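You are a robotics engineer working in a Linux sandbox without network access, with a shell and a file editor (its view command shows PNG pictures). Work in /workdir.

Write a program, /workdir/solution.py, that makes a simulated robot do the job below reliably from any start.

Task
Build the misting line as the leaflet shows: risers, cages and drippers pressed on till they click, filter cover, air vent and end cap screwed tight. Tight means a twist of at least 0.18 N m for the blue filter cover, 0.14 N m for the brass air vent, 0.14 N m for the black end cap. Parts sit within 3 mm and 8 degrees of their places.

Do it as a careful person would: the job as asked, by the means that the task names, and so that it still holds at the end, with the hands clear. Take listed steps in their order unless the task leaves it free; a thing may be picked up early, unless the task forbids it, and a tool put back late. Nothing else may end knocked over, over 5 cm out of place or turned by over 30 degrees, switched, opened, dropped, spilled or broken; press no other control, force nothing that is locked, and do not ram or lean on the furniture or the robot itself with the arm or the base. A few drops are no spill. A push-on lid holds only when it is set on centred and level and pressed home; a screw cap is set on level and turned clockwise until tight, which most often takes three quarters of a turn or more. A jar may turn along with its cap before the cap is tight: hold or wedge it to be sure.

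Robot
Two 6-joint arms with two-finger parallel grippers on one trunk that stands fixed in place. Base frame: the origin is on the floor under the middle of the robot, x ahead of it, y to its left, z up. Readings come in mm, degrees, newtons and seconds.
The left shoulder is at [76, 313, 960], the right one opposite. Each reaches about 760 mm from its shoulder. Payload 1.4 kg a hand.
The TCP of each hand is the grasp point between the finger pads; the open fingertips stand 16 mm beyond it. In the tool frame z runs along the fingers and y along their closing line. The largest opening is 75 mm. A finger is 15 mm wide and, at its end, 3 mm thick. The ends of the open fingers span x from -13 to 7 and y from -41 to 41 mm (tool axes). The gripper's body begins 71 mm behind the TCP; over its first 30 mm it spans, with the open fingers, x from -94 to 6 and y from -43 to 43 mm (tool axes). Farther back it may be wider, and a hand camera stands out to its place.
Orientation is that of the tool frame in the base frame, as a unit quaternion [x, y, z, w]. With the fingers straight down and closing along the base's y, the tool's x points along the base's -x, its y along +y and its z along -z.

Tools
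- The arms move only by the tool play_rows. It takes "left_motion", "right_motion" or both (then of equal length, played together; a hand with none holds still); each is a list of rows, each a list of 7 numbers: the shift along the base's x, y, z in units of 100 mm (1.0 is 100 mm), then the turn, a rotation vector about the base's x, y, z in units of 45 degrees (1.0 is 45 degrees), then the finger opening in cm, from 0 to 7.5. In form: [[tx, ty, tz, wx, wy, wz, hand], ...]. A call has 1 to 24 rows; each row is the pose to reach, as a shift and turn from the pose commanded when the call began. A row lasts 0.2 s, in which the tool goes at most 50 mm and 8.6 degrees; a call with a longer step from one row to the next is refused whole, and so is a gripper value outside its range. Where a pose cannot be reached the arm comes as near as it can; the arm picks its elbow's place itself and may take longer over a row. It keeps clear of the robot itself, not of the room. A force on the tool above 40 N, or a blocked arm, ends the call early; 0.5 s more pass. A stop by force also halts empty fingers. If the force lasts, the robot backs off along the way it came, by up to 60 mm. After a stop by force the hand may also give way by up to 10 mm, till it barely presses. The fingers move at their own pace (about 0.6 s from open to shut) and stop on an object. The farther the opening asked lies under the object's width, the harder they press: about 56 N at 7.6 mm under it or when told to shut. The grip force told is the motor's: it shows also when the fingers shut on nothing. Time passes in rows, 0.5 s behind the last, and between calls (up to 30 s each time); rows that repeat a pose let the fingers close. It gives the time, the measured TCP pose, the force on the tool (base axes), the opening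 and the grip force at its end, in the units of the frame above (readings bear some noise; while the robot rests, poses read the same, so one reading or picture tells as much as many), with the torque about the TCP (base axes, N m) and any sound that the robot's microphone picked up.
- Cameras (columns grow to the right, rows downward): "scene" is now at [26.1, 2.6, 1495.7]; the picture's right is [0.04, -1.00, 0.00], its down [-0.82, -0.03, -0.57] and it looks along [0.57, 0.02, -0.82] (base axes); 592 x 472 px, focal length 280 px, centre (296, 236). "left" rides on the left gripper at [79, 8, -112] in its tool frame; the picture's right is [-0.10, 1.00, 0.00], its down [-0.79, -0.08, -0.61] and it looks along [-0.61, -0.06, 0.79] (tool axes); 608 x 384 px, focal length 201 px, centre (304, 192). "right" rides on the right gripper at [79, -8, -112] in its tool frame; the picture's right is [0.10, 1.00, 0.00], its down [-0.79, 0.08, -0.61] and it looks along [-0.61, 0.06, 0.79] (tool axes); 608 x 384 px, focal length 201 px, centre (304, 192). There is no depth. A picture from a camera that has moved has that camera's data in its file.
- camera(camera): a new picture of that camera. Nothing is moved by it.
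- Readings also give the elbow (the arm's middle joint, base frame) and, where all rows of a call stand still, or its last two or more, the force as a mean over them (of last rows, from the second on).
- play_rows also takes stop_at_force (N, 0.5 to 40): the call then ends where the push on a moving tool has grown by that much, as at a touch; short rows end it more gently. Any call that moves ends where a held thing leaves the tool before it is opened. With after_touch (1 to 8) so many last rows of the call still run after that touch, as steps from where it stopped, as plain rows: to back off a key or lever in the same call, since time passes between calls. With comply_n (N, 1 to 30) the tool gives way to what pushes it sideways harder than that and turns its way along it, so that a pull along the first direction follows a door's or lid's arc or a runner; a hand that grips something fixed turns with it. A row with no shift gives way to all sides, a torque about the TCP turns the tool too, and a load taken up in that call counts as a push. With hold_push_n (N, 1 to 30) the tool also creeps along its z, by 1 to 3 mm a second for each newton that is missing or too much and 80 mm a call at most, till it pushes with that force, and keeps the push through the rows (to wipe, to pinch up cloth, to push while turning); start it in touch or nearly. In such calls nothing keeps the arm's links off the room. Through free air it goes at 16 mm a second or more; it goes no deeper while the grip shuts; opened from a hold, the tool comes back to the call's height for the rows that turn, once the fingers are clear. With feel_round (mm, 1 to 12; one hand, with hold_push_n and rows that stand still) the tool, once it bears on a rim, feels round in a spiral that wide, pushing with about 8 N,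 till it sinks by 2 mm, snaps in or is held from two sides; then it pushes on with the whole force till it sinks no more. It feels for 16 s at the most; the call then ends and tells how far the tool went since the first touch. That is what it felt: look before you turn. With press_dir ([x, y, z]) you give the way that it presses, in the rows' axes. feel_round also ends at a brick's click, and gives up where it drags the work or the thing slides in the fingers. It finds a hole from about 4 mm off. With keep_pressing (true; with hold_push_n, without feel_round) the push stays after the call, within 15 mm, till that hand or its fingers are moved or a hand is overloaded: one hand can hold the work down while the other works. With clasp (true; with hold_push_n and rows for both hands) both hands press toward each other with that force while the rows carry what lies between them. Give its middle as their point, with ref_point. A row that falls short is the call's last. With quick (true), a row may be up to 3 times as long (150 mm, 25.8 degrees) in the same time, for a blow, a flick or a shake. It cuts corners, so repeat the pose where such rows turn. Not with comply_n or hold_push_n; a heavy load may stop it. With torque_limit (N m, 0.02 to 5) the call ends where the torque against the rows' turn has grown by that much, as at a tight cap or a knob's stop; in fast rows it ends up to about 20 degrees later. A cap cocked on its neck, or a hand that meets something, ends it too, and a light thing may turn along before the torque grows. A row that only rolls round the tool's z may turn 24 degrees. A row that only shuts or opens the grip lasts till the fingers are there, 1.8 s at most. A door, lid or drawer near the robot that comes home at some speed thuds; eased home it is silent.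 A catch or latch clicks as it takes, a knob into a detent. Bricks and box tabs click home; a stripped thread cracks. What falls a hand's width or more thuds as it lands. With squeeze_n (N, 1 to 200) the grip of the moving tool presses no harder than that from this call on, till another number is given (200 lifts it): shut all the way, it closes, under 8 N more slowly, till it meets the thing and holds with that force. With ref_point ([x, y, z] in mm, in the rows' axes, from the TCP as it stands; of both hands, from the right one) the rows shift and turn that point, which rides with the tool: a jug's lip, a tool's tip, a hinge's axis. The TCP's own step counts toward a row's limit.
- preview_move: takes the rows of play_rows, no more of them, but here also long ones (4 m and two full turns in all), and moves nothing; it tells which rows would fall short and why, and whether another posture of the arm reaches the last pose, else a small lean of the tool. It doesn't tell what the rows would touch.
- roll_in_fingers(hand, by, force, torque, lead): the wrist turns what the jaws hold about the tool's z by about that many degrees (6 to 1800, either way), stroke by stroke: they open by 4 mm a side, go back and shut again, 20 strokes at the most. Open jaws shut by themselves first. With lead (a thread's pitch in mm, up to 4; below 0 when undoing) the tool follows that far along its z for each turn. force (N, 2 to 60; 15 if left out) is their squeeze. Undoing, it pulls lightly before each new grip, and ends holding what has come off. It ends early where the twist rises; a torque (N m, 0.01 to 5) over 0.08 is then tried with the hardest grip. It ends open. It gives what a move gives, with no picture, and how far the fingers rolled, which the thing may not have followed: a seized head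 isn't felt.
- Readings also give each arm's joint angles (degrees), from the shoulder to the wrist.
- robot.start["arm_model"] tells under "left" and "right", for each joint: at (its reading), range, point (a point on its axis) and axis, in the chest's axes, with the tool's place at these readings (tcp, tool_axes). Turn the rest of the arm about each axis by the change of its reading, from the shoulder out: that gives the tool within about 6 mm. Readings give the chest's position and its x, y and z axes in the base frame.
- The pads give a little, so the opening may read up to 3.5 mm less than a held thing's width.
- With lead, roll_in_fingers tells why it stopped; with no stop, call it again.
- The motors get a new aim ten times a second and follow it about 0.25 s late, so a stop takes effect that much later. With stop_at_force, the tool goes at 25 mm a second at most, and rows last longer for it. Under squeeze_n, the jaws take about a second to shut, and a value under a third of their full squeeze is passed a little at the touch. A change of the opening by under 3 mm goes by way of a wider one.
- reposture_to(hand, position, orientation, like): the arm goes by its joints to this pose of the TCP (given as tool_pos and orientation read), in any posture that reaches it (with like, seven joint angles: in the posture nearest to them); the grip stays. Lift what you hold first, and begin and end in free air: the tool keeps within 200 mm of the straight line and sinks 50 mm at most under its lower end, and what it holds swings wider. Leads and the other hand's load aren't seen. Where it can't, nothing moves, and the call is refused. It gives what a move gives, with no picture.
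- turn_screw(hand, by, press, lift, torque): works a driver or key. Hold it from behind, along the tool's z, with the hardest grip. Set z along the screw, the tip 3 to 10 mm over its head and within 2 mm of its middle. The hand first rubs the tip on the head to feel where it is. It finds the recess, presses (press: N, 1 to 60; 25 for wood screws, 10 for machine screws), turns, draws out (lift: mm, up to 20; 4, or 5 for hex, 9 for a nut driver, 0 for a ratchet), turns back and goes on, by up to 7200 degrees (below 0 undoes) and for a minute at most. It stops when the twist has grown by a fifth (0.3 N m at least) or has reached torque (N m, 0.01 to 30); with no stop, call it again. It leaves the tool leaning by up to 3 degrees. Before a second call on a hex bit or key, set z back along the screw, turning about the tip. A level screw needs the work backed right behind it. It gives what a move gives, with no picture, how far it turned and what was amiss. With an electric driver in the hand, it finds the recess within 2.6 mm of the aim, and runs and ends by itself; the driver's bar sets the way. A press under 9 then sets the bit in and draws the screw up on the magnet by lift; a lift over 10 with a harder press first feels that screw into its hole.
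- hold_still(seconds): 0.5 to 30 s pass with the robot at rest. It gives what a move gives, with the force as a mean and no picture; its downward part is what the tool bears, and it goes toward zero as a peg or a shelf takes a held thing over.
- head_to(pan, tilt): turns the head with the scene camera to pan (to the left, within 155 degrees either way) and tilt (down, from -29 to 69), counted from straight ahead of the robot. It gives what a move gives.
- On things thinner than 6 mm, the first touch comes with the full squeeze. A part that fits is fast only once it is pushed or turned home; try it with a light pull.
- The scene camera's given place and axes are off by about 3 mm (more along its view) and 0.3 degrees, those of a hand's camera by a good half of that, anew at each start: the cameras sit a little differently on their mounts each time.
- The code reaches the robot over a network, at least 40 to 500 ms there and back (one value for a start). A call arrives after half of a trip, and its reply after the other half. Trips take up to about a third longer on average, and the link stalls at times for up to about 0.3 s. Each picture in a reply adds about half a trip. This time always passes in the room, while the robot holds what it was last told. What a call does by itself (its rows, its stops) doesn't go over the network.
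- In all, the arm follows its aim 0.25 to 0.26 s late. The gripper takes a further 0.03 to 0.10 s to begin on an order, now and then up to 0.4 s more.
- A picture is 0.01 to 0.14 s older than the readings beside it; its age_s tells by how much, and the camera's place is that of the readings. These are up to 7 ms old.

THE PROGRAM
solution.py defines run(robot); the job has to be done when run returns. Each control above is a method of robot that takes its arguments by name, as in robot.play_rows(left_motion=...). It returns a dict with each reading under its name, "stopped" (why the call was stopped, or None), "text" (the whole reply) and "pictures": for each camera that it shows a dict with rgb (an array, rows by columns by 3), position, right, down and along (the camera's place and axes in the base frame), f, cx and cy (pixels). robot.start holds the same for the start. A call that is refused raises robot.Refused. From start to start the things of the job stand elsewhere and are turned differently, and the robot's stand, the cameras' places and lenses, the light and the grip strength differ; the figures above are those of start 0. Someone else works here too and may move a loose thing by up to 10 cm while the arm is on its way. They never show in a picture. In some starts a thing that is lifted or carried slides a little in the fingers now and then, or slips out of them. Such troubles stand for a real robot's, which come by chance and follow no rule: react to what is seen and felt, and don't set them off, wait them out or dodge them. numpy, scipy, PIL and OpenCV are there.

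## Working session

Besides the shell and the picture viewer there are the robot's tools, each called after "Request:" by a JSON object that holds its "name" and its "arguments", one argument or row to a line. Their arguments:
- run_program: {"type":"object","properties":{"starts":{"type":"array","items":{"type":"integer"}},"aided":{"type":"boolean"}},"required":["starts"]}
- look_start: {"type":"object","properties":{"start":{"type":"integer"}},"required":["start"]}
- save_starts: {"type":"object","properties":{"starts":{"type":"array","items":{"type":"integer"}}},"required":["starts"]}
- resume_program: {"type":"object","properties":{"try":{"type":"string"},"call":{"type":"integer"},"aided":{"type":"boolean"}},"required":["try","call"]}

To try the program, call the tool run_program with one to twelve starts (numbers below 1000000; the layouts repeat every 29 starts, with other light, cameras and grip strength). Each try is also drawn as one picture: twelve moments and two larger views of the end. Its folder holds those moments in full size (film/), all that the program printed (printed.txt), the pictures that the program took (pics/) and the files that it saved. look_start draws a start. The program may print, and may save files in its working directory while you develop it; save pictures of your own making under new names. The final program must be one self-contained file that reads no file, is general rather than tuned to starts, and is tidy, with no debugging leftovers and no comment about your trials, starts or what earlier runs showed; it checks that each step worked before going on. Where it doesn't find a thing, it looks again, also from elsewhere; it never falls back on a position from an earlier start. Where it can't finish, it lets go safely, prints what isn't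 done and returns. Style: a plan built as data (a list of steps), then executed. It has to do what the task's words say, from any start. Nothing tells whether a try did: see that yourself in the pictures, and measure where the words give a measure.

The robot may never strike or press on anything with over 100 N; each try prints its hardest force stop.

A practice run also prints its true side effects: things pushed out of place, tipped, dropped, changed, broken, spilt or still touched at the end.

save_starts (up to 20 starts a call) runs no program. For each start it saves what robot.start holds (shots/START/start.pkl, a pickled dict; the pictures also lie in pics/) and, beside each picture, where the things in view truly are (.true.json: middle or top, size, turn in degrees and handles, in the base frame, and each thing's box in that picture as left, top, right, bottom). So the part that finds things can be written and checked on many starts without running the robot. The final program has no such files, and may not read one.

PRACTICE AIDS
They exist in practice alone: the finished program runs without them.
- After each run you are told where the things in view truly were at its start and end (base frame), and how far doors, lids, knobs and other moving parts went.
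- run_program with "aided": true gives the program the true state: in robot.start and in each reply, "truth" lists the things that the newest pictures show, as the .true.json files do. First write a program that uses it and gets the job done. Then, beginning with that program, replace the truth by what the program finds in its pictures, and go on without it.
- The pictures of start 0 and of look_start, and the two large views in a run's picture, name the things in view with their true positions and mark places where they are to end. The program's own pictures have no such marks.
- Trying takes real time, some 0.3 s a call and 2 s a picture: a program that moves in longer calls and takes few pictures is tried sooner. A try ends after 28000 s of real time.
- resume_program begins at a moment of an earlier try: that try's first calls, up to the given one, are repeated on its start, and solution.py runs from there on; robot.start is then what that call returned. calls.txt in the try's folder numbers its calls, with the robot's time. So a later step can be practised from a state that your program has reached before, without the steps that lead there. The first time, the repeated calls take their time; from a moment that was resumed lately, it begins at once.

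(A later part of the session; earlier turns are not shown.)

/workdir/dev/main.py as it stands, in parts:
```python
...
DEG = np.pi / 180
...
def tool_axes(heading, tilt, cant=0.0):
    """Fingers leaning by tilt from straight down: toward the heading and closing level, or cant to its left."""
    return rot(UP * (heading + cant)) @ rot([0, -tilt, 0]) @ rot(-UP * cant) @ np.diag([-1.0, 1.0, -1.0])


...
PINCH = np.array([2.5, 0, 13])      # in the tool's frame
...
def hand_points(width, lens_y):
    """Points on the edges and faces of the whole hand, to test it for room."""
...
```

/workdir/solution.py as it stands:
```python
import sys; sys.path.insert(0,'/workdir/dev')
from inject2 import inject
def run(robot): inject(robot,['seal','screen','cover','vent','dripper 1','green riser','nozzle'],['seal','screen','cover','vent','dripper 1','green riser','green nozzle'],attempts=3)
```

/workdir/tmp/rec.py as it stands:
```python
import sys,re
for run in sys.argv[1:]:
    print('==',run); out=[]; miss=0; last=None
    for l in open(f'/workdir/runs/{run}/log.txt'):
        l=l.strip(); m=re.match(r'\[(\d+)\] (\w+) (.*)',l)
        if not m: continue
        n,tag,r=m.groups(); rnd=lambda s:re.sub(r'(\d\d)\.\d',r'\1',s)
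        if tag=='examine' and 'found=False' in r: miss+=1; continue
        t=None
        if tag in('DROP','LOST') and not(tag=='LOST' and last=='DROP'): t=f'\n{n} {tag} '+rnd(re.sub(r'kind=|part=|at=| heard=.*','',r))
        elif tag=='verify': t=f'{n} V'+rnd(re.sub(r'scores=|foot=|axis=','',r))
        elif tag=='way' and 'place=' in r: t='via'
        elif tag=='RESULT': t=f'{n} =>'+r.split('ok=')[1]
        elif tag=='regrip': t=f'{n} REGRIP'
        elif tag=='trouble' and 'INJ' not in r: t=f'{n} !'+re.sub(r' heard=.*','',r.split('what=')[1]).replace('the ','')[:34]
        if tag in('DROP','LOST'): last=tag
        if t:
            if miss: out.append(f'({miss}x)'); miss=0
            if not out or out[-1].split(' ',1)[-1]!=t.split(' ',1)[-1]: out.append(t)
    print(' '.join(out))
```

Request:
{"name": "run_program", "arguments": {
  "starts": [0,2,5,7,11,12,15,22]
}}

```text
start 0: the program ran to its end; ended at 1631 s after 819 calls; force stops 0; side effects: none; picture: runs/041_start0/film.png
truly, at the start (base frame, mm): orange nozzle middle [513.0, -68.0, 768.0], turned -105.0 degrees; white spinner middle [406.0, 112.0, 745.0], turned -91.0 degrees; orange nozzle middle [502.0, -110.0, 768.0], turned -105.0 degrees; white spinner middle [388.0, 33.0, 745.0], turned -104.0 degrees; orange nozzle middle [491.0, -151.0, 768.0], turned -105.0 degrees; white spinner middle [430.0, 24.0, 745.0], turned -83.0 degrees; filter screen middle [544.0, 381.0, 775.0], turned -108.0 degrees; rubber seal middle [475.0, 265.0, 758.0], turned -81.0 degrees; green riser middle [495.0, 96.0, 790.0], turned -98.0 degrees; grey cage middle [418.0, -250.0, 761.0], turned -77.0 degrees; yellow riser middle [508.0, 186.0, 790.0], turned -98.0 degrees; grey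 cage middle [585.0, -282.0, 761.0], turned -56.0 degrees; blue riser middle [502.0, 141.0, 790.0], turned -98.0 degrees; grey cage middle [664.0, -252.0, 761.0], turned -77.0 degrees; red dripper middle [489.0, 52.0, 764.0], turned -98.0 degrees; red dripper middle [482.0, 7.0, 764.0], turned -98.0 degrees
truly, at the end (base frame, mm): orange nozzle middle [512.0, -67.0, 768.0], turned -108.0 degrees; white spinner middle [406.0, 112.0, 745.0], turned -91.0 degrees; orange nozzle middle [499.0, -107.0, 768.0], turned -108.0 degrees; white spinner middle [388.0, 33.0, 745.0], turned -104.0 degrees; orange nozzle middle [625.0, 100.0, 881.0], turned -77.0 degrees; white spinner middle [430.0, 24.0, 745.0], turned -83.0 degrees; rubber seal middle [625.0, 229.0, 797.0], turned -95.0 degrees; green riser middle [625.0, 100.0, 833.0], turned -92.0 degrees; grey cage middle [418.0, -250.0, 761.0], turned -77.0 degrees; yellow riser middle [508.0, 185.0, 790.0], turned -99.0 degrees; grey cage middle [585.0, -282.0, 761.0], turned -56.0 degrees; blue riser middle [501.0, 140.0, 790.0], turned -99.0 degrees; grey cage middle [664.0, -252.0, 761.0], turned -77.0 degrees; red dripper middle [488.0, 51.0, 764.0], turned -99.0 degrees; red dripper middle [625.0, -73.0, 807.0], turned -113.0 degrees; blue filter cover middle [625.0, 230.0, 839.0], turned 176.0 degrees
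seal: INJECTED
seal: the seal doesn't go home
screen: INJECTED
cover: INJECTED
vent: the vent isn't where it was
vent: INJECTED
dripper 1: INJECTED
green riser: INJECTED
green nozzle: INJECTED

start 2: the program ran to its end; ended at 966 s after 515 calls; force stops 0; side effects: none; picture: runs/041_start2/film.png
truly, at the start (base frame, mm): orange nozzle middle [502.0, -115.0, 768.0], turned -66.0 degrees; white spinner middle [416.0, 104.0, 745.0], turned -100.0 degrees; orange nozzle middle [520.0, -154.0, 768.0], turned -66.0 degrees; white spinner middle [417.0, 42.0, 745.0], turned -87.0 degrees; orange nozzle middle [537.0, -194.0, 768.0], turned -66.0 degrees; white spinner middle [482.0, -48.0, 745.0], turned -115.0 degrees; filter screen middle [552.0, 381.0, 775.0], turned -98.0 degrees; rubber seal middle [458.0, 277.0, 758.0], turned -130.0 degrees; green riser middle [507.0, 98.0, 790.0], turned -78.0 degrees; grey cage middle [400.0, -185.0, 761.0], turned -94.0 degrees; yellow riser middle [488.0, 185.0, 790.0], turned -78.0 degrees; grey cage middle [573.0, -298.0, 761.0], turned -58.0 degrees; blue riser middle [497.0, 142.0, 790.0], turned -78.0 degrees; grey cage middle [780.0, -279.0, 761.0], turned -100.0 degrees; red dripper middle [517.0, 54.0, 764.0], turned -78.0 degrees; red dripper middle [526.0, 10.0, 764.0], turned -78.0 degrees
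truly, at the end (base frame, mm): orange nozzle middle [540.0, -93.0, 749.0], turned -65.0 degrees; white spinner middle [416.0, 104.0, 745.0], turned -100.0 degrees; orange nozzle middle [626.0, 100.0, 881.0], turned -41.0 degrees; white spinner middle [417.0, 42.0, 745.0], turned -87.0 degrees; orange nozzle middle [534.0, -190.0, 768.0], turned -66.0 degrees; white spinner middle [482.0, -48.0, 745.0], turned -115.0 degrees; filter screen middle [624.0, 230.0, 830.0], turned -117.0 degrees; rubber seal middle [625.0, 230.0, 797.0], turned -120.0 degrees; green riser middle [625.0, 100.0, 833.0], turned -67.0 degrees; grey cage middle [400.0, -185.0, 761.0], turned -94.0 degrees; yellow riser middle [487.0, 186.0, 790.0], turned -79.0 degrees; grey cage middle [573.0, -298.0, 761.0], turned -58.0 degrees; blue riser middle [496.0, 141.0, 790.0], turned -79.0 degrees; grey cage middle [780.0, -279.0, 761.0], turned -100.0 degrees; red dripper middle [625.0, -73.0, 807.0], turned -119.0 degrees; red dripper middle [530.0, -36.0, 752.0], turned -44.0 degrees
seal: INJECTED
screen: INJECTED
cover: INJECTED
cover: the left arm was stopped: stopped in row 1 (left hand): the arm was blocked (hand on something outside); the commanded pose is now the measured one
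cover: the left arm was stopped: stopped in row 1 (left hand): the arm was blocked (hand on something outside); the commanded pose is now the measured one
NOT DONE cover
vent: INJECTED
vent: no way to bring a vent to its place
vent: no way to bring a vent to its place
NOT DONE vent
dripper 1: INJECTED
green riser: INJECTED
green nozzle: INJECTED

start 5: the program ran to its end; ended at 1916 s after 879 calls; force stops 0; side effects: none; picture: runs/041_start5/film.png
truly, at the start (base frame, mm): orange nozzle middle [487.0, -127.0, 768.0], turned -91.0 degrees; white spinner middle [389.0, 110.0, 745.0], turned -88.0 degrees; orange nozzle middle [487.0, -170.0, 768.0], turned -91.0 degrees; white spinner middle [446.0, 127.0, 745.0], turned -79.0 degrees; orange nozzle middle [486.0, -213.0, 768.0], turned -91.0 degrees; white spinner middle [390.0, -23.0, 745.0], turned -65.0 degrees; filter screen middle [551.0, 232.0, 775.0], turned -95.0 degrees; rubber seal middle [459.0, 283.0, 758.0], turned -91.0 degrees; green riser middle [522.0, 72.0, 790.0], turned -94.0 degrees; grey cage middle [454.0, -273.0, 761.0], turned -106.0 degrees; yellow riser middle [527.0, 162.0, 790.0], turned -94.0 degrees; grey cage middle [520.0, -301.0, 761.0], turned -79.0 degrees; blue riser middle [525.0, 117.0, 790.0], turned -94.0 degrees; grey cage middle [694.0, -177.0, 761.0], turned -117.0 degrees; red dripper middle [519.0, 27.0, 764.0], turned -94.0 degrees; red dripper middle [516.0, -18.0, 764.0], turned -94.0 degrees
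truly, at the end (base frame, mm): orange nozzle middle [487.0, -126.0, 768.0], turned -91.0 degrees; white spinner middle [389.0, 110.0, 745.0], turned -88.0 degrees; orange nozzle middle [626.0, 100.0, 881.0], turned -62.0 degrees; white spinner middle [446.0, 127.0, 745.0], turned -79.0 degrees; orange nozzle middle [485.0, -212.0, 768.0], turned -91.0 degrees; white spinner middle [390.0, -23.0, 745.0], turned -65.0 degrees; filter screen middle [567.0, 196.0, 760.0], turned -139.0 degrees; rubber seal middle [527.0, 264.0, 742.0], turned -95.0 degrees; green riser middle [625.0, 100.0, 833.0], turned 103.0 degrees; grey cage middle [454.0, -273.0, 761.0], turned -106.0 degrees; yellow riser middle [525.0, 161.0, 790.0], turned -94.0 degrees; grey cage middle [520.0, -301.0, 761.0], turned -79.0 degrees; blue riser middle [522.0, 116.0, 790.0], turned -94.0 degrees; grey cage middle [694.0, -177.0, 761.0], turned -117.0 degrees; red dripper middle [625.0, -73.0, 807.0], turned -120.0 degrees; red dripper middle [532.0, -157.0, 752.0], turned -54.0 degrees
seal: INJECTED
seal: no way to bring a seal to its place
seal: no way to bring a seal to its place
NOT DONE seal
screen: the screen isn't where it was
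screen: no screen is in sight
screen: INJECTED
NOT DONE screen
cover: INJECTED
vent: INJECTED
dripper 1: INJECTED
green riser: INJECTED
green nozzle: INJECTED

start 7: the program ran to its end; ended at 1552 s after 722 calls; force stops 0; side effects: none; picture: runs/041_start7/film.png
truly, at the start (base frame, mm): orange nozzle middle [501.0, -75.0, 768.0], turned -82.0 degrees; white spinner middle [426.0, 103.0, 745.0], turned -91.0 degrees; orange nozzle middle [507.0, -117.0, 768.0], turned -82.0 degrees; white spinner middle [392.0, 51.0, 745.0], turned -70.0 degrees; orange nozzle middle [513.0, -160.0, 768.0], turned -82.0 degrees; white spinner middle [412.0, -3.0, 745.0], turned -88.0 degrees; filter screen middle [558.0, 321.0, 775.0], turned -91.0 degrees; rubber seal middle [421.0, 250.0, 758.0], turned -83.0 degrees; green riser middle [527.0, 96.0, 790.0], turned -81.0 degrees; grey cage middle [474.0, -242.0, 761.0], turned -119.0 degrees; yellow riser middle [514.0, 185.0, 790.0], turned -81.0 degrees; grey cage middle [558.0, -272.0, 761.0], turned -88.0 degrees; blue riser middle [521.0, 141.0, 790.0], turned -81.0 degrees; grey cage middle [656.0, -233.0, 761.0], turned -114.0 degrees; red dripper middle [534.0, 52.0, 764.0], turned -81.0 degrees; red dripper middle [541.0, 7.0, 764.0], turned -81.0 degrees
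truly, at the end (base frame, mm): orange nozzle middle [625.0, 100.0, 881.0], turned -61.0 degrees; white spinner middle [426.0, 103.0, 745.0], turned -91.0 degrees; orange nozzle middle [535.0, -80.0, 749.0], turned -36.0 degrees; white spinner middle [392.0, 51.0, 745.0], turned -70.0 degrees; orange nozzle middle [512.0, -158.0, 768.0], turned -81.0 degrees; white spinner middle [412.0, -3.0, 745.0], turned -88.0 degrees; rubber seal middle [497.0, 242.0, 742.0], turned -82.0 degrees; green riser middle [625.0, 100.0, 833.0], turned -84.0 degrees; grey cage middle [474.0, -242.0, 761.0], turned -119.0 degrees; yellow riser middle [513.0, 183.0, 790.0], turned -82.0 degrees; grey cage middle [558.0, -272.0, 761.0], turned -88.0 degrees; blue riser middle [519.0, 139.0, 790.0], turned -82.0 degrees; grey cage middle [656.0, -233.0, 761.0], turned -114.0 degrees; red dripper middle [625.0, -73.0, 807.0], turned -126.0 degrees; red dripper middle [565.0, -43.0, 752.0], turned -119.0 degrees; blue filter cover middle [625.0, 230.0, 839.0], turned -168.0 degrees
seal: INJECTED
seal: no way to bring a seal to its place
seal: no way to bring a seal to its place
NOT DONE seal
screen: INJECTED
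cover: INJECTED
vent: INJECTED
dripper 1: INJECTED
green riser: INJECTED
green nozzle: INJECTED

start 11: the program ran to its end; ended at 1761 s after 908 calls; force stops 0; side effects: none; picture: runs/041_start11/film.png
truly, at the start (base frame, mm): orange nozzle middle [488.0, -83.0, 768.0], turned -77.0 degrees; white spinner middle [393.0, 13.0, 745.0], turned -80.0 degrees; orange nozzle middle [498.0, -125.0, 768.0], turned -77.0 degrees; white spinner middle [436.0, 88.0, 745.0], turned -58.0 degrees; orange nozzle middle [508.0, -166.0, 768.0], turned -77.0 degrees; white spinner middle [428.0, -29.0, 745.0], turned -65.0 degrees; filter screen middle [533.0, 218.0, 775.0], turned -128.0 degrees; rubber seal middle [414.0, 201.0, 758.0], turned -102.0 degrees; green riser middle [522.0, 70.0, 790.0], turned -70.0 degrees; grey cage middle [497.0, -290.0, 761.0], turned -126.0 degrees; yellow riser middle [491.0, 154.0, 790.0], turned -70.0 degrees; grey cage middle [581.0, -264.0, 761.0], turned -63.0 degrees; blue riser middle [507.0, 112.0, 790.0], turned -70.0 degrees; grey cage middle [766.0, -244.0, 761.0], turned -126.0 degrees; red dripper middle [538.0, 28.0, 764.0], turned -70.0 degrees; red dripper middle [554.0, -14.0, 764.0], turned -70.0 degrees
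truly, at the end (base frame, mm): orange nozzle middle [488.0, -82.0, 768.0], turned -77.0 degrees; white spinner middle [393.0, 13.0, 745.0], turned -80.0 degrees; orange nozzle middle [626.0, 100.0, 881.0], turned -53.0 degrees; white spinner middle [436.0, 88.0, 745.0], turned -58.0 degrees; orange nozzle middle [507.0, -166.0, 768.0], turned -77.0 degrees; white spinner middle [428.0, -29.0, 745.0], turned -65.0 degrees; rubber seal middle [624.0, 229.0, 797.0], turned -39.0 degrees; green riser middle [625.0, 100.0, 833.0], turned -64.0 degrees; grey cage middle [497.0, -290.0, 761.0], turned -126.0 degrees; yellow riser middle [490.0, 154.0, 790.0], turned -71.0 degrees; grey cage middle [581.0, -264.0, 761.0], turned -63.0 degrees; blue riser middle [505.0, 112.0, 790.0], turned -71.0 degrees; grey cage middle [766.0, -244.0, 761.0], turned -126.0 degrees; red dripper middle [625.0, -73.0, 807.0], turned -138.0 degrees; red dripper middle [589.0, -11.0, 766.0], turned -80.0 degrees; blue filter cover middle [625.0, 230.0, 839.0], turned -122.0 degrees
seal: INJECTED
screen: INJECTED
cover: INJECTED
vent: INJECTED
dripper 1: INJECTED
green riser: INJECTED
green nozzle: INJECTED

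start 12: the program ran to its end; ended at 1686 s after 776 calls; force stops 0; side effects: none; picture: runs/041_start12/film.png
truly, at the start (base frame, mm): orange nozzle middle [440.0, -168.0, 768.0], turned -60.0 degrees; white spinner middle [344.0, 41.0, 745.0], turned -62.0 degrees; orange nozzle middle [461.0, -205.0, 768.0], turned -60.0 degrees; white spinner middle [359.0, 4.0, 745.0], turned -65.0 degrees; orange nozzle middle [483.0, -242.0, 768.0], turned -60.0 degrees; white spinner middle [422.0, -70.0, 745.0], turned -110.0 degrees; filter screen middle [437.0, 282.0, 775.0], turned -84.0 degrees; rubber seal middle [395.0, 113.0, 758.0], turned -109.0 degrees; green riser middle [491.0, 39.0, 790.0], turned -81.0 degrees; grey cage middle [350.0, -223.0, 761.0], turned -62.0 degrees; yellow riser middle [477.0, 128.0, 790.0], turned -81.0 degrees; grey cage middle [451.0, -344.0, 761.0], turned -97.0 degrees; blue riser middle [484.0, 83.0, 790.0], turned -81.0 degrees; grey cage middle [560.0, -329.0, 761.0], turned -89.0 degrees; red dripper middle [498.0, -6.0, 764.0], turned -81.0 degrees; red dripper middle [505.0, -50.0, 764.0], turned -81.0 degrees
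truly, at the end (base frame, mm): orange nozzle middle [497.0, -133.0, 749.0], turned -8.0 degrees; white spinner middle [344.0, 41.0, 745.0], turned -62.0 degrees; orange nozzle middle [575.0, 50.0, 881.0], turned -34.0 degrees; white spinner middle [359.0, 4.0, 745.0], turned -65.0 degrees; orange nozzle middle [483.0, -242.0, 768.0], turned -60.0 degrees; white spinner middle [422.0, -70.0, 745.0], turned -110.0 degrees; rubber seal middle [574.0, 180.0, 797.0], turned -50.0 degrees; green riser middle [575.0, 50.0, 833.0], turned -58.0 degrees; grey cage middle [350.0, -223.0, 761.0], turned -62.0 degrees; yellow riser middle [474.0, 127.0, 790.0], turned -81.0 degrees; grey cage middle [451.0, -344.0, 761.0], turned -97.0 degrees; blue riser middle [481.0, 83.0, 790.0], turned -81.0 degrees; grey cage middle [560.0, -329.0, 761.0], turned -89.0 degrees; red dripper middle [575.0, -123.0, 807.0], turned -150.0 degrees; red dripper middle [547.0, -35.0, 764.0], turned 97.0 degrees; blue filter cover middle [575.0, 180.0, 839.0], turned -91.0 degrees
seal: INJECTED
screen: INJECTED
cover: INJECTED
vent: INJECTED
dripper 1: INJECTED
green riser: INJECTED
green nozzle: INJECTED

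start 15: the program ran to its end; ended at 1701 s after 885 calls; force stops 0; side effects: none; picture: runs/041_start15/film.png
truly, at the start (base frame, mm): orange nozzle middle [530.0, -120.0, 768.0], turned -93.0 degrees; white spinner middle [458.0, 18.0, 745.0], turned -75.0 degrees; orange nozzle middle [528.0, -163.0, 768.0], turned -93.0 degrees; white spinner middle [398.0, 23.0, 745.0], turned -83.0 degrees; orange nozzle middle [525.0, -206.0, 768.0], turned -93.0 degrees; white spinner middle [395.0, 76.0, 745.0], turned -70.0 degrees; filter screen middle [498.0, 313.0, 775.0], turned -68.0 degrees; rubber seal middle [499.0, 248.0, 758.0], turned -100.0 degrees; green riser middle [513.0, 80.0, 790.0], turned -86.0 degrees; grey cage middle [444.0, -187.0, 761.0], turned -116.0 degrees; yellow riser middle [507.0, 170.0, 790.0], turned -86.0 degrees; grey cage middle [519.0, -289.0, 761.0], turned -71.0 degrees; blue riser middle [510.0, 125.0, 790.0], turned -86.0 degrees; grey cage middle [787.0, -171.0, 761.0], turned -117.0 degrees; red dripper middle [516.0, 35.0, 764.0], turned -86.0 degrees; red dripper middle [520.0, -10.0, 764.0], turned -86.0 degrees
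truly, at the end (base frame, mm): orange nozzle middle [625.0, 100.0, 881.0], turned -88.0 degrees; white spinner middle [458.0, 18.0, 745.0], turned -75.0 degrees; orange nozzle middle [526.0, -162.0, 768.0], turned -92.0 degrees; white spinner middle [398.0, 23.0, 745.0], turned -83.0 degrees; orange nozzle middle [525.0, -205.0, 768.0], turned -92.0 degrees; white spinner middle [395.0, 76.0, 745.0], turned -70.0 degrees; rubber seal middle [625.0, 230.0, 797.0], turned -108.0 degrees; green riser middle [625.0, 100.0, 833.0], turned 54.0 degrees; grey cage middle [444.0, -187.0, 761.0], turned -116.0 degrees; yellow riser middle [507.0, 168.0, 790.0], turned -87.0 degrees; grey cage middle [519.0, -289.0, 761.0], turned -71.0 degrees; blue riser middle [509.0, 123.0, 790.0], turned -86.0 degrees; grey cage middle [787.0, -171.0, 761.0], turned -117.0 degrees; red dripper middle [625.0, -73.0, 807.0], turned -125.0 degrees; red dripper middle [430.0, -3.0, 752.0], turned 129.0 degrees; blue filter cover middle [625.0, 230.0, 839.0], turned 62.0 degrees
seal: INJECTED
screen: INJECTED
cover: INJECTED
vent: INJECTED
dripper 1: INJECTED
green riser: INJECTED
green nozzle: INJECTED

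start 22: the program ran to its end; ended at 2304 s after 1045 calls; force stops 0; side effects: none; picture: runs/041_start22/film.png
truly, at the start (base frame, mm): orange nozzle middle [493.0, -92.0, 768.0], turned -75.0 degrees; white spinner middle [378.0, 102.0, 745.0], turned -91.0 degrees; orange nozzle middle [504.0, -134.0, 768.0], turned -75.0 degrees; white spinner middle [447.0, 140.0, 745.0], turned -82.0 degrees; orange nozzle middle [515.0, -175.0, 768.0], turned -75.0 degrees; white spinner middle [381.0, -19.0, 745.0], turned -81.0 degrees; filter screen middle [413.0, 229.0, 775.0], turned -88.0 degrees; rubber seal middle [504.0, 272.0, 758.0], turned -111.0 degrees; green riser middle [507.0, 70.0, 790.0], turned -87.0 degrees; grey cage middle [421.0, -190.0, 761.0], turned -97.0 degrees; yellow riser middle [502.0, 160.0, 790.0], turned -87.0 degrees; grey cage middle [540.0, -303.0, 761.0], turned -124.0 degrees; blue riser middle [505.0, 115.0, 790.0], turned -87.0 degrees; grey cage middle [734.0, -295.0, 761.0], turned -92.0 degrees; red dripper middle [509.0, 26.0, 764.0], turned -87.0 degrees; red dripper middle [512.0, -19.0, 764.0], turned -87.0 degrees
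truly, at the end (base frame, mm): orange nozzle middle [626.0, 100.0, 881.0], turned -52.0 degrees; white spinner middle [378.0, 102.0, 745.0], turned -91.0 degrees; orange nozzle middle [502.0, -133.0, 766.0], turned -177.0 degrees; white spinner middle [447.0, 140.0, 745.0], turned -82.0 degrees; orange nozzle middle [513.0, -173.0, 768.0], turned -75.0 degrees; white spinner middle [381.0, -19.0, 745.0], turned -81.0 degrees; rubber seal middle [625.0, 230.0, 797.0], turned -104.0 degrees; green riser middle [625.0, 100.0, 833.0], turned -79.0 degrees; grey cage middle [421.0, -190.0, 761.0], turned -97.0 degrees; yellow riser middle [501.0, 159.0, 790.0], turned -113.0 degrees; grey cage middle [540.0, -303.0, 761.0], turned -124.0 degrees; blue riser middle [504.0, 114.0, 790.0], turned -88.0 degrees; grey cage middle [734.0, -295.0, 761.0], turned -92.0 degrees; red dripper middle [625.0, -73.0, 807.0], turned -126.0 degrees; red dripper middle [570.0, 13.0, 754.0], turned 68.0 degrees; blue filter cover middle [625.0, 230.0, 839.0], turned -78.0 degrees
seal: INJECTED
screen: INJECTED
cover: INJECTED
vent: INJECTED
vent: the vent has slipped out
dripper 1: INJECTED
green riser: INJECTED
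green nozzle: INJECTED
```

```bash
cd /workdir; cp tmp/final_v2b.py solution.py; python3 tmp/rec.py 041_start{0,2,5,7,11,12,15,22} | sed -E 's/V\[[^]]*\] /V/g; s/ k=[0-9]//' | cut -c1-260; sed -n '/## cover/,/## vent/p' runs/041_start2/log.txt | cut -c1-170 | tail -22
```

```text
== 041_start0

34 DROP seal [471 256 854] 50 V[471 257 756] [0.01 -0.01 1.0] 85 !seal doesn't go home 134 =>True 
149 DROP screen [540 376 855] 165 V[540 376 810] [-0 0 -1.0] 205 =>True 
221 DROP cover [650 294 871] 237 V[649 292 767] [0 1.0 -0.05] via 278 V[367 247 769] [-0.01 1.0 -0.04] 400 =>True 402 !vent isn't where it was 
421 DROP vent [469 127 858] 437 V[455 126 753] [-0.99 0.17 -0.04] via 634 =>True 
651 DROP dripper [493 -5.2 857] 667 V[492 -3.0 759] [-0.01 -0.02 1.0] 695 =>True 
710 DROP green riser [503 85 853] 726 V[501 84 759] [0 0 1.0] 755 =>True 
769 DROP nozzle [487 -157 855] 787 V[484 -156 753] [0 0.02 1.0] 818 =>True
== 041_start2

35 DROP seal [512 265 862] 51 V[512 267 748] [0.33 -0.04 0.94] 82 =>True 
99 DROP screen [560 382 852] 115 V[559 380 739] [-0 0 1.0] 146 =>True 
162 DROP cover [656 274 877] (1x) 187 V[607 368 769] [-0.15 0.99 -0.05] via 197 !left arm was stopped: stopped in r via 210 !left arm was stopped: stopped in r 210 =>False 
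227 DROP vent [448 147 863] 243 V[451 145 748] [0.82 -0.18 0.54] 243 !no way to bring a vent to its plac 243 =>False 
258 DROP dripper [573 -16 855] (2x) 336 =>True 
353 DROP green riser [512 98 854] 369 V[502 89 779] [0.93 0.17 -0.33] via 410 V[459 19 746] [-0.7 -0.7 0.1] 448 =>True 
464 DROP nozzle [521 -104 856] 482 V[536 -98 743] [0.89 0.44 0.13] 511 =>True
== 041_start5

31 DROP seal [528 262 861] 47 V[527 261 738] [0.01 -0.01 1.0] 47 !no way to bring a seal to its plac 47 =>False 56 !screen isn't where it was 87 !no screen is in sight 102 V[565 153 752] [-0.03 1.0 -0.01] via 
117 DROP screen [563 154 867] 117 =>False 
136 DROP cover [681 321 857] 152 V[616 330 767] [-1.0 0.06 -0.04] via 348 =>True 
364 DROP vent [388 167 852] 380 V[397 153 754] [0.46 -0.89 -0.07] via 416 V[375 49 754] [-0.01 -1.0 -0.06] 622 =>True 
639 DROP dripper [583 -47 854] 655 V[515 -164 746] [0.9 0.34 0.26] 699 =>True 
717 DROP green riser [583 84 855] 733 V[536 78 782] [-0.93 -0.03 -0.38] via 770 V[463 -13 747] [-0.68 0.73 0.1] 804 =>True 
823 DROP nozzle [495 -155 856] 841 V[493 -155 760] [-0.02 -0.02 1.0] 875 =>True
== 041_start7

36 DROP seal [498 238 867] 52 V[498 236 739] [0.02 -0.02 1.0] 52 !no way to bring a seal to its plac 52 =>False 
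68 DROP screen [568 308 855] 84 V[555 313 751] [-0.69 0.73 0] 112 =>True 
128 DROP cover [656 331 867] 144 V[597 341 769] [-0.98 0.17 -0.04] via 308 =>True 
323 DROP vent [467 154 864] 339 V[448 160 754] [-0.93 0.36 -0.05] via 377 V[473 46 754] [-0.71 -0.7 -0.05] 532 =>True 
549 DROP dripper [592 -40 854] 565 V[548 -44 750] [0.94 -0.34 0.02] 595 =>True 
613 DROP green riser [524 90 852] 629 V[525 89 746] [0 0 1.0] 657 =>True 
674 DROP nozzle [536 -85 863] 691 V[526 -98 745] [0.36 0.92 0.17] 721 =>True
== 041_start11

30 DROP seal [415 199 855] 46 V[403 207 752] [-0.45 0.24 0.86] 97 =>True 
114 DROP screen [607 220 855] 130 V[574 242 750] [-0.23 -0.97 0.01] via 167 V[343 39 752] [0.66 0.75 -0.01] via 246 =>True 
261 DROP cover [643 278 885] 277 V[663 348 768] [0.28 0.96 -0.06] via 314 V[393 90 767] [-0.71 -0.7 -0.04] 446 =>True 
462 DROP vent [400 131 853] 478 V[391 130 753] [-1.0 -0.01 -0.03] via 695 =>True 
714 DROP dripper [554 -21 853] 730 V[584 -23 778] [0.52 0.47 -0.72] 755 =>True 
772 DROP green riser [565 72 857] 788 V[563 71 739] [-0 -0 1.0] 836 =>True 
850 DROP nozzle [510 -120 859] 868 V[510 -118 760] [-0.02 -0.01 1.0] 904 =>True
== 041_start12

32 DROP seal [471 126 862] 48 V[470 126 759] [0.01 -0.01 1.0] 115 =>True 
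130 DROP screen [496 249 860] 146 V[495 250 740] [-0 0 1.0] 175 =>True 
190 DROP cover [597 288 859] 206 V[592 288 739] [0.01 -0 1.0] 317 =>True 
335 DROP vent [375 181 858] 353 V[321 63 754] [0.3 0.95 -0.05] 528 =>True 
546 DROP dripper [536 -78 856] 562 V[529 -23 756] [0.89 -0.35 0.3] (1x) 588 V[530 -22 755] [0.8 -0.45 0.39] 647 =>True 
665 DROP green riser [485 44 855] 681 V[486 42 745] [0 0 1.0] 709 =>True 
724 DROP nozzle [492 -104 873] 741 V[496 -143 745] [-0.13 0.97 0.2] 772 =>True
== 041_start15

35 DROP seal [502 246 855] 51 V[501 248 755] [0 -0 1.0] 97 =>True 
113 DROP screen [512 305 856] 129 V[515 305 739] [-0 -0 1.0] 157 =>True 
173 DROP cover [623 282 872] 189 V[680 476 768] [-0.36 -0.93 -0.05] 339 =>True 
356 DROP vent [434 140 854] 372 V[423 150 753] [-0.99 0.11 -0.05] via 410 V[387 -0.74 754] [-0.66 -0.75 -0.05] 658 =>True 
676 DROP dripper [585 -46 856] (1x) 701 V[420 -15 751] [0.8 0.61 0.03] 731 =>True 
749 DROP green riser [588 81 854] 765 V[558 77 765] [-1.0 0.05 0.02] via 818 =>True 
833 DROP nozzle [576 -53 870] 851 V[570 22 739] [0.02 0.02 1.0] 884 =>True
== 041_start22

33 DROP seal [552 260 860] 49 V[561 258 746] [-0.19 -0 0.98] 115 =>True 
132 DROP screen [408 227 853] 148 V[408 228 740] [-0 -0 1.0] 187 =>True 
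201 DROP cover [678 318 854] 219 V[677 318 739] [0.01 -0 1.0] 388 =>True 
402 DROP vent [499 169 864] (1x) 427 V[507 262 768] [-0.27 -0.82 -0.5] via 466 V[428 57 753] [-0 1.0 -0.07] via 502 V[369 23 754] [0.01 1.0 -0.05] 516 !vent has slipped out 
516 LOST vent:0.53 [369 23 776] 534 V[437 33 754] [-0.19 0.98 -0.09] via 571 V[368 25 754] [0.01 1.0 -0.06] 854 =>True 
868 DROP dripper [551 -34 856] 885 V[566 22 766] [0.1 -0.69 -0.72] 915 =>True 
933 DROP green riser [518 70 854] 949 V[517 69 760] [0 0 1.0] 978 =>True 
994 DROP nozzle [501 -135 853] 1012 V[514 -140 768] [-0.91 0.35 -0.22] 1044 =>True
## cover state 146 t=249.4 real=225 cpu=47
  [146] way arm=left cost=1.06 angles=[45.0 3.7 -7.0] sign=0.71
  [148] hover part=cover:0.91 moved=[-0.01 0.01 0]
  [154] around part=cover:0.87 off=[0.13 -0.16 -2.5]
  [156] rest off=[0.12 0.02 -0.96] elbow=76.30
  [157] grip width=48.70
  [159] held part=cover:0.85 width=48.70 shift=[-1.2 0.16 -1.1 -0.17 0.69 0.17]
  [162] DROP kind=cover at=[656.4 274.2 877.2] k=3
  [162] trouble step=cover what=INJECTED
  [162] LOST part=cover:0.85 at=[656.4 273.9 877.1]
  [172] examine spot=[657.1 274.0 921.9] views=3 found=False fit=[0 0 0]
  [181] examine spot=[614.7 444.8 752.0] views=3 found=True fit=[0.85 1.1 0.99] foot=[608.6 367.1 766.5] axis=[-0.14 0.99 -0.06]
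  [187] verify scores=[0.71 0.67 0.72] foot=[607.2 368.1 769.0] axis=[-0.15 0.99 -0.05]
  [187] way arm=left cost=0.93 angles=[60.0 84.0 -10.4] place=[430.0 -15.0 740.0 0 0 1.0] sign=0.75
  [189] hover part=cover:0.71 moved=[0.12 -0.06 -0.16]
  [197] trouble step=cover what=the left arm was stopped: stopped in row 1 (left hand): the arm was blocked (hand on something outside); the commanded pose is now the mea
  [200] way arm=left cost=0.93 angles=[60.0 84.0 -10.4] place=[430.0 -15.0 740.0 0 0 1.0] sign=0.75
  [203] hover part=cover:0.75 moved=[0.03 -0.02 -0.03]
  [210] trouble step=cover what=the left arm was stopped: stopped in row 1 (left hand): the arm was blocked (hand on something outside); the commanded pose is now the mea
  [210] RESULT step=cover ok=False
## vent state 213 t=396.7 real=369 cpu=98
```

```bash
cd /workdir/dev; python3 - <<'P'
from main import *
for tilt in (20,25,30,35,40,45,50,55):
    R=tool_axes(0,tilt*DEG); P=hand_points(67,7.7); z=((P-PINCH)@R.T)[:,2]
    need=np.minimum(0.2+0.12*np.linalg.norm(P-PINCH-P*[0,1,0],axis=1),11)
    print(tilt, z.min().round(2), 'pinch height needed', (0.5*need-z).max().round(2))
P
timeout 300 python3 ov.py 041 150 2:189 203 22:515
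```

```text
20 -3.14 pinch height needed 3.5
25 -3.38 pinch height needed 3.73
30 -3.58 pinch height needed 3.93
35 -3.76 pinch height needed 4.11
40 -3.91 pinch height needed 4.26
45 -4.03 pinch height needed 4.38
50 -4.12 pinch height needed 4.47
55 -4.32 pinch height needed 9.82
2:189 cover:0.71
203 cover:0.75Traceback (most recent call last):
  File "/workdir/dev/ov.py", line 17, in <module>
    g,arm,v=seen(run,n,R)
            ~~~~^^^^^^^^^
  File "/workdir/dev/ov.py", line 7, in seen
    g=fix(pickle.load(open(f'/workdir/runs/{run}/state/{n-1}.pkl','rb'))); g.robot=R or Replay(run); g.robot.n=n-1
                      ~~~~^^^^^^^^^^^^^^^^^^^^^^^^^^^^^^^^^^^^^^^^^^^^^
FileNotFoundError: [Errno 2] No such file or directory: '/workdir/runs/041_start22/state/514.pkl'
```

View /workdir/tmp/a.png

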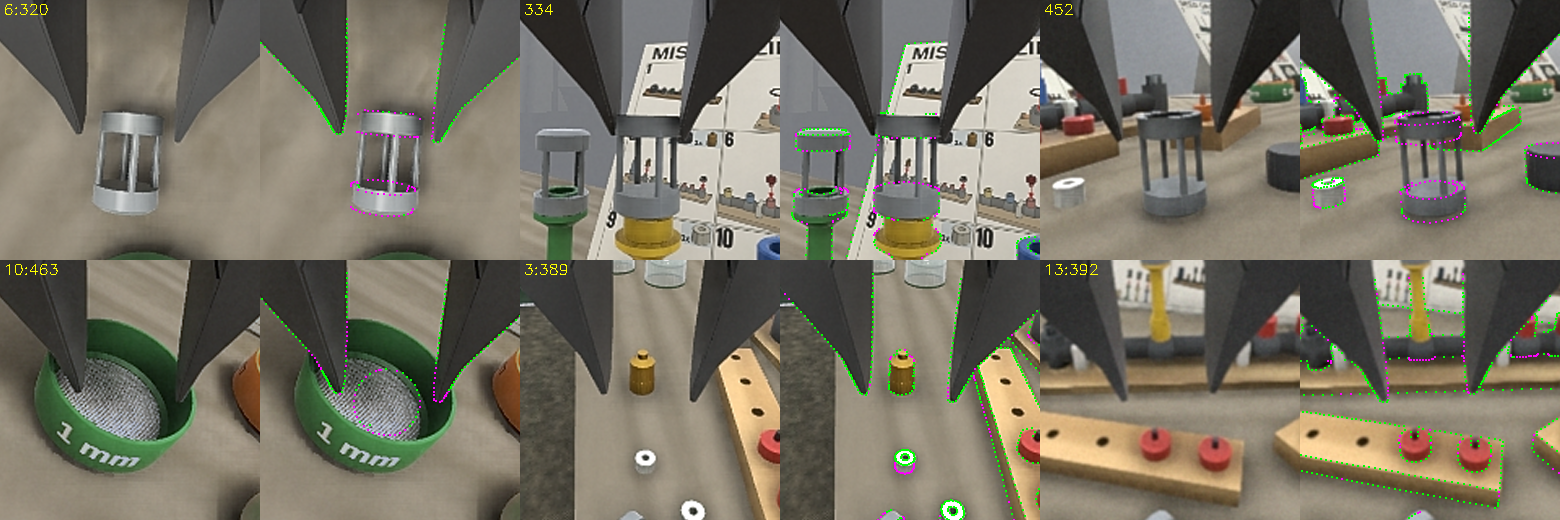

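```bash
cd /workdir/dev; ls; ls src; wc -l src/*; grep -n "def footing" -A32 src/*.py | head -80; grep -n "def ease" -A45 src/*.py | head -120
```

```text
__pycache__
b3.py
build.sh
bundle.py
bundle2.py
calib.py
close.py
drive.py
dry.py
dry2.py
exp.py
final.sh
fingfit.py
geo.py
grip.py
harness.py
inject.py
inject2.py
jfit.py
jlog.py
kfit.py
kfit2.py
kin.py
main.py
mkcache.py
mkworlds.py
ov.py
par.sh
parshapes.py
plot.py
refilter.py
rep.py
rig.py
shapefit.py
src
stiff.py
summ.py
tcol.py
tdrop.py
tfind.py
tleaf.py
tloc.py
tloc2.py
tsurvey.py
1_geometry.py
2_kit.py
3_vision.py
4_world.py
4a_fallen.py
5_arm.py
6_rig.py
7_handling.py
8_job.py
   220 src/1_geometry.py
   118 src/2_kit.py
   208 src/3_vision.py
   308 src/4_world.py
   103 src/4a_fallen.py
   219 src/5_arm.py
   212 src/6_rig.py
   298 src/7_handling.py
   336 src/8_job.py
  2022 total
src/4_world.py:59:    def footing(self):
src/4_world.py-60-        """The pose that a grasp goes by: a part that stands counts as upright."""
src/4_world.py-61-        return self.pose if self.tumbled else pose(self.pose[:3, 3])
src/4_world.py-62-
src/4_world.py-63-    def solid(self):
src/4_world.py-64-        """Its pieces and its pose. The hand shades a held part; one that lies stands out from its own shadow."""
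src/4_world.py-65-        sky = -0.2 if self.held else 0.6 if self.tumbled else None
src/4_world.py-66-        return [lit(piece, sky) for piece in self.pieces] if sky else self.pieces, self.pose
src/4_world.py-67-
src/4_world.py-68-    def corners(self, T=None):
src/4_world.py-69-        return carry(self.pose if T is None else T, np.vstack([piece.corners for piece in self.pieces]))
src/4_world.py-70-
src/4_world.py-71-    def missed(self):
src/4_world.py-72-        """Whether the last picture should have shown the body, but showed neither it nor a part in it."""
src/4_world.py-73-        best = max(member.score or 0 for member, _ in self.family())
src/4_world.py-74-        return self.score is not None and best < (0.25 if self.sure else 0.45)
src/4_world.py-75-
src/4_world.py-76-    def lose(self, fallen=False):
src/4_world.py-77-        self.fallen, self.lost_at = fallen or self.tumbled, self.corners().mean(0)
src/4_world.py-78-        self.parent = self.local = None
src/4_world.py-79-        self.fitted = False
src/4_world.py-80-
src/4_world.py-81-    def loosen(self, doubt):
src/4_world.py-82-        self.world.cov[self.slot, self.slot] += doubt
src/4_world.py-83-
src/4_world.py-84-    def jacobian(self):
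src/4_world.py-85-        J = self.parent.jacobian() if self.parent else np.zeros((6, len(self.world.cov)))
src/4_world.py-86-        J[:, self.slot] += adjoint(self.pose)
src/4_world.py-87-        return J
src/4_world.py-88-
src/4_world.py-89-    def nudge(self, step):
src/4_world.py-90-        if self.local is not None:
src/4_world.py-91-            self.local = self.local @ pose(step[:3], rot(step[3:]))
src/5_arm.py:214:def eased(rows):
src/5_arm.py-215-    """Shares of a way, at most 1 / rows apart, that start and end gently."""
src/5_arm.py-216-    steps = np.array([0.5] + [1] * max(int(rows), 1) + [0.6, 0.25])
src/5_arm.py-217-    return steps.cumsum() / steps.sum()
src/5_arm.py-218-
src/5_arm.py-219-
--
src/7_handling.py:59:    def ease(self, arm, T, width, ignore, rise, bend=0):
src/7_handling.py-60-        """How awkward it is to come straight down to a pose: 0 at best, None if it can't be done."""
src/7_handling.py-61-        q = arm.angles(T)
src/7_handling.py-62-        top = None if q is None else arm.angles(raised(T, rise), q)
src/7_handling.py-63-        if top is None or q[2] < bend:
src/7_handling.py-64-            return None
src/7_handling.py-65-        points, share = hand_points(round(width), arm.mount[1, 3]), 1.5
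src/7_handling.py-66-        need = np.minimum(0.2 + 0.12 * np.linalg.norm(points - PINCH - points * [0, 1, 0], axis=1), 11)
src/7_handling.py-67-        for height in (0, 12, 30, 55, 85):
src/7_handling.py-68-            share = min(share, (self.world.room(carry(raised(T, height), points), ignore) / need).min())
src/7_handling.py-69-            if share < 0.5:
src/7_handling.py-70-                return None
src/7_handling.py-71-        return 1.5 - share + (max(0.0, 62 - min(q[2], top[2]) / DEG) / 24) ** 2
src/7_handling.py-72-
src/7_handling.py-73-    @staticmethod
src/7_handling.py-74-    def headings(arm, hold, place):
src/7_handling.py-75-        """The headings to try for a part at a place, the cheapest first, each with its cost."""
src/7_handling.py-76-        ahead = arm.chain.heading(place[:3, 3])
src/7_handling.py-77-        if place[2, 2] == 1:
src/7_handling.py-78-            return [(0.25 * abs(swing), ahead + swing + np.arctan(hold[1, 2] / hold[0, 2])) for swing in SWINGS]
src/7_handling.py-79-        poses = [(place @ bringing(hold, 0, heading), heading) for heading in np.radians(range(0, 360, 7))]
src/7_handling.py-80-        return sorted((2 * abs(T[2, 1]) + 0.25 * np.arccos(np.cos(heading_of(T) - ahead)), heading)
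src/7_handling.py-81-                      for T, heading in poses if T[2, 2] < -0.35 and abs(T[2, 1]) < 0.45)
src/7_handling.py-82-
src/7_handling.py-83-    def stance(self, arm, part, hold, place, gape=GAPE, rise=40):
src/7_handling.py-84-        """The cost and the heading of the best way to hold the part at a place, or None."""
src/7_handling.py-85-        best = None
src/7_handling.py-86-        for cost, heading in self.headings(arm, hold, place):
src/7_handling.py-87-            if best and cost > best[0]:
src/7_handling.py-88-                break
src/7_handling.py-89-            awkward = self.ease(arm, place @ bringing(hold, 0, heading), GRIPS[part.kind][1] + gape, [part], rise)
src/7_handling.py-90-            if awkward is not None and (not best or cost + awkward < best[0]):
src/7_handling.py-91-                best = (cost + awkward, heading)
src/7_handling.py-92-        return best
src/7_handling.py-93-
src/7_handling.py-94-    def at(self, place=None):
src/7_handling.py-95-        """Gives the stances of a hand, a part and a hold at a place, or where the part is."""
src/7_handling.py-96-        def stance(arm, part, hold):
src/7_handling.py-97-            return self.stance(arm, part, hold, part.footing() if place is None else place)
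src/7_handling.py-98-        return remembered(stance)
src/7_handling.py-99-
src/7_handling.py-100-    def way(self, parts, beginning, ending, cant=0.0, tilts=TILTS):
src/7_handling.py-101-        """The best Way to carry one of the parts; beginning and ending give the stances at its two ends."""
src/7_handling.py-102-        best = None
src/7_handling.py-103-        for tilt, arm in itertools.product(tilts, self.arms):
src/7_handling.py-104-            cost, hold = 0.6 * abs(abs(tilt) - tilts[0]), holding(parts[0].kind, tilt, cant)
```

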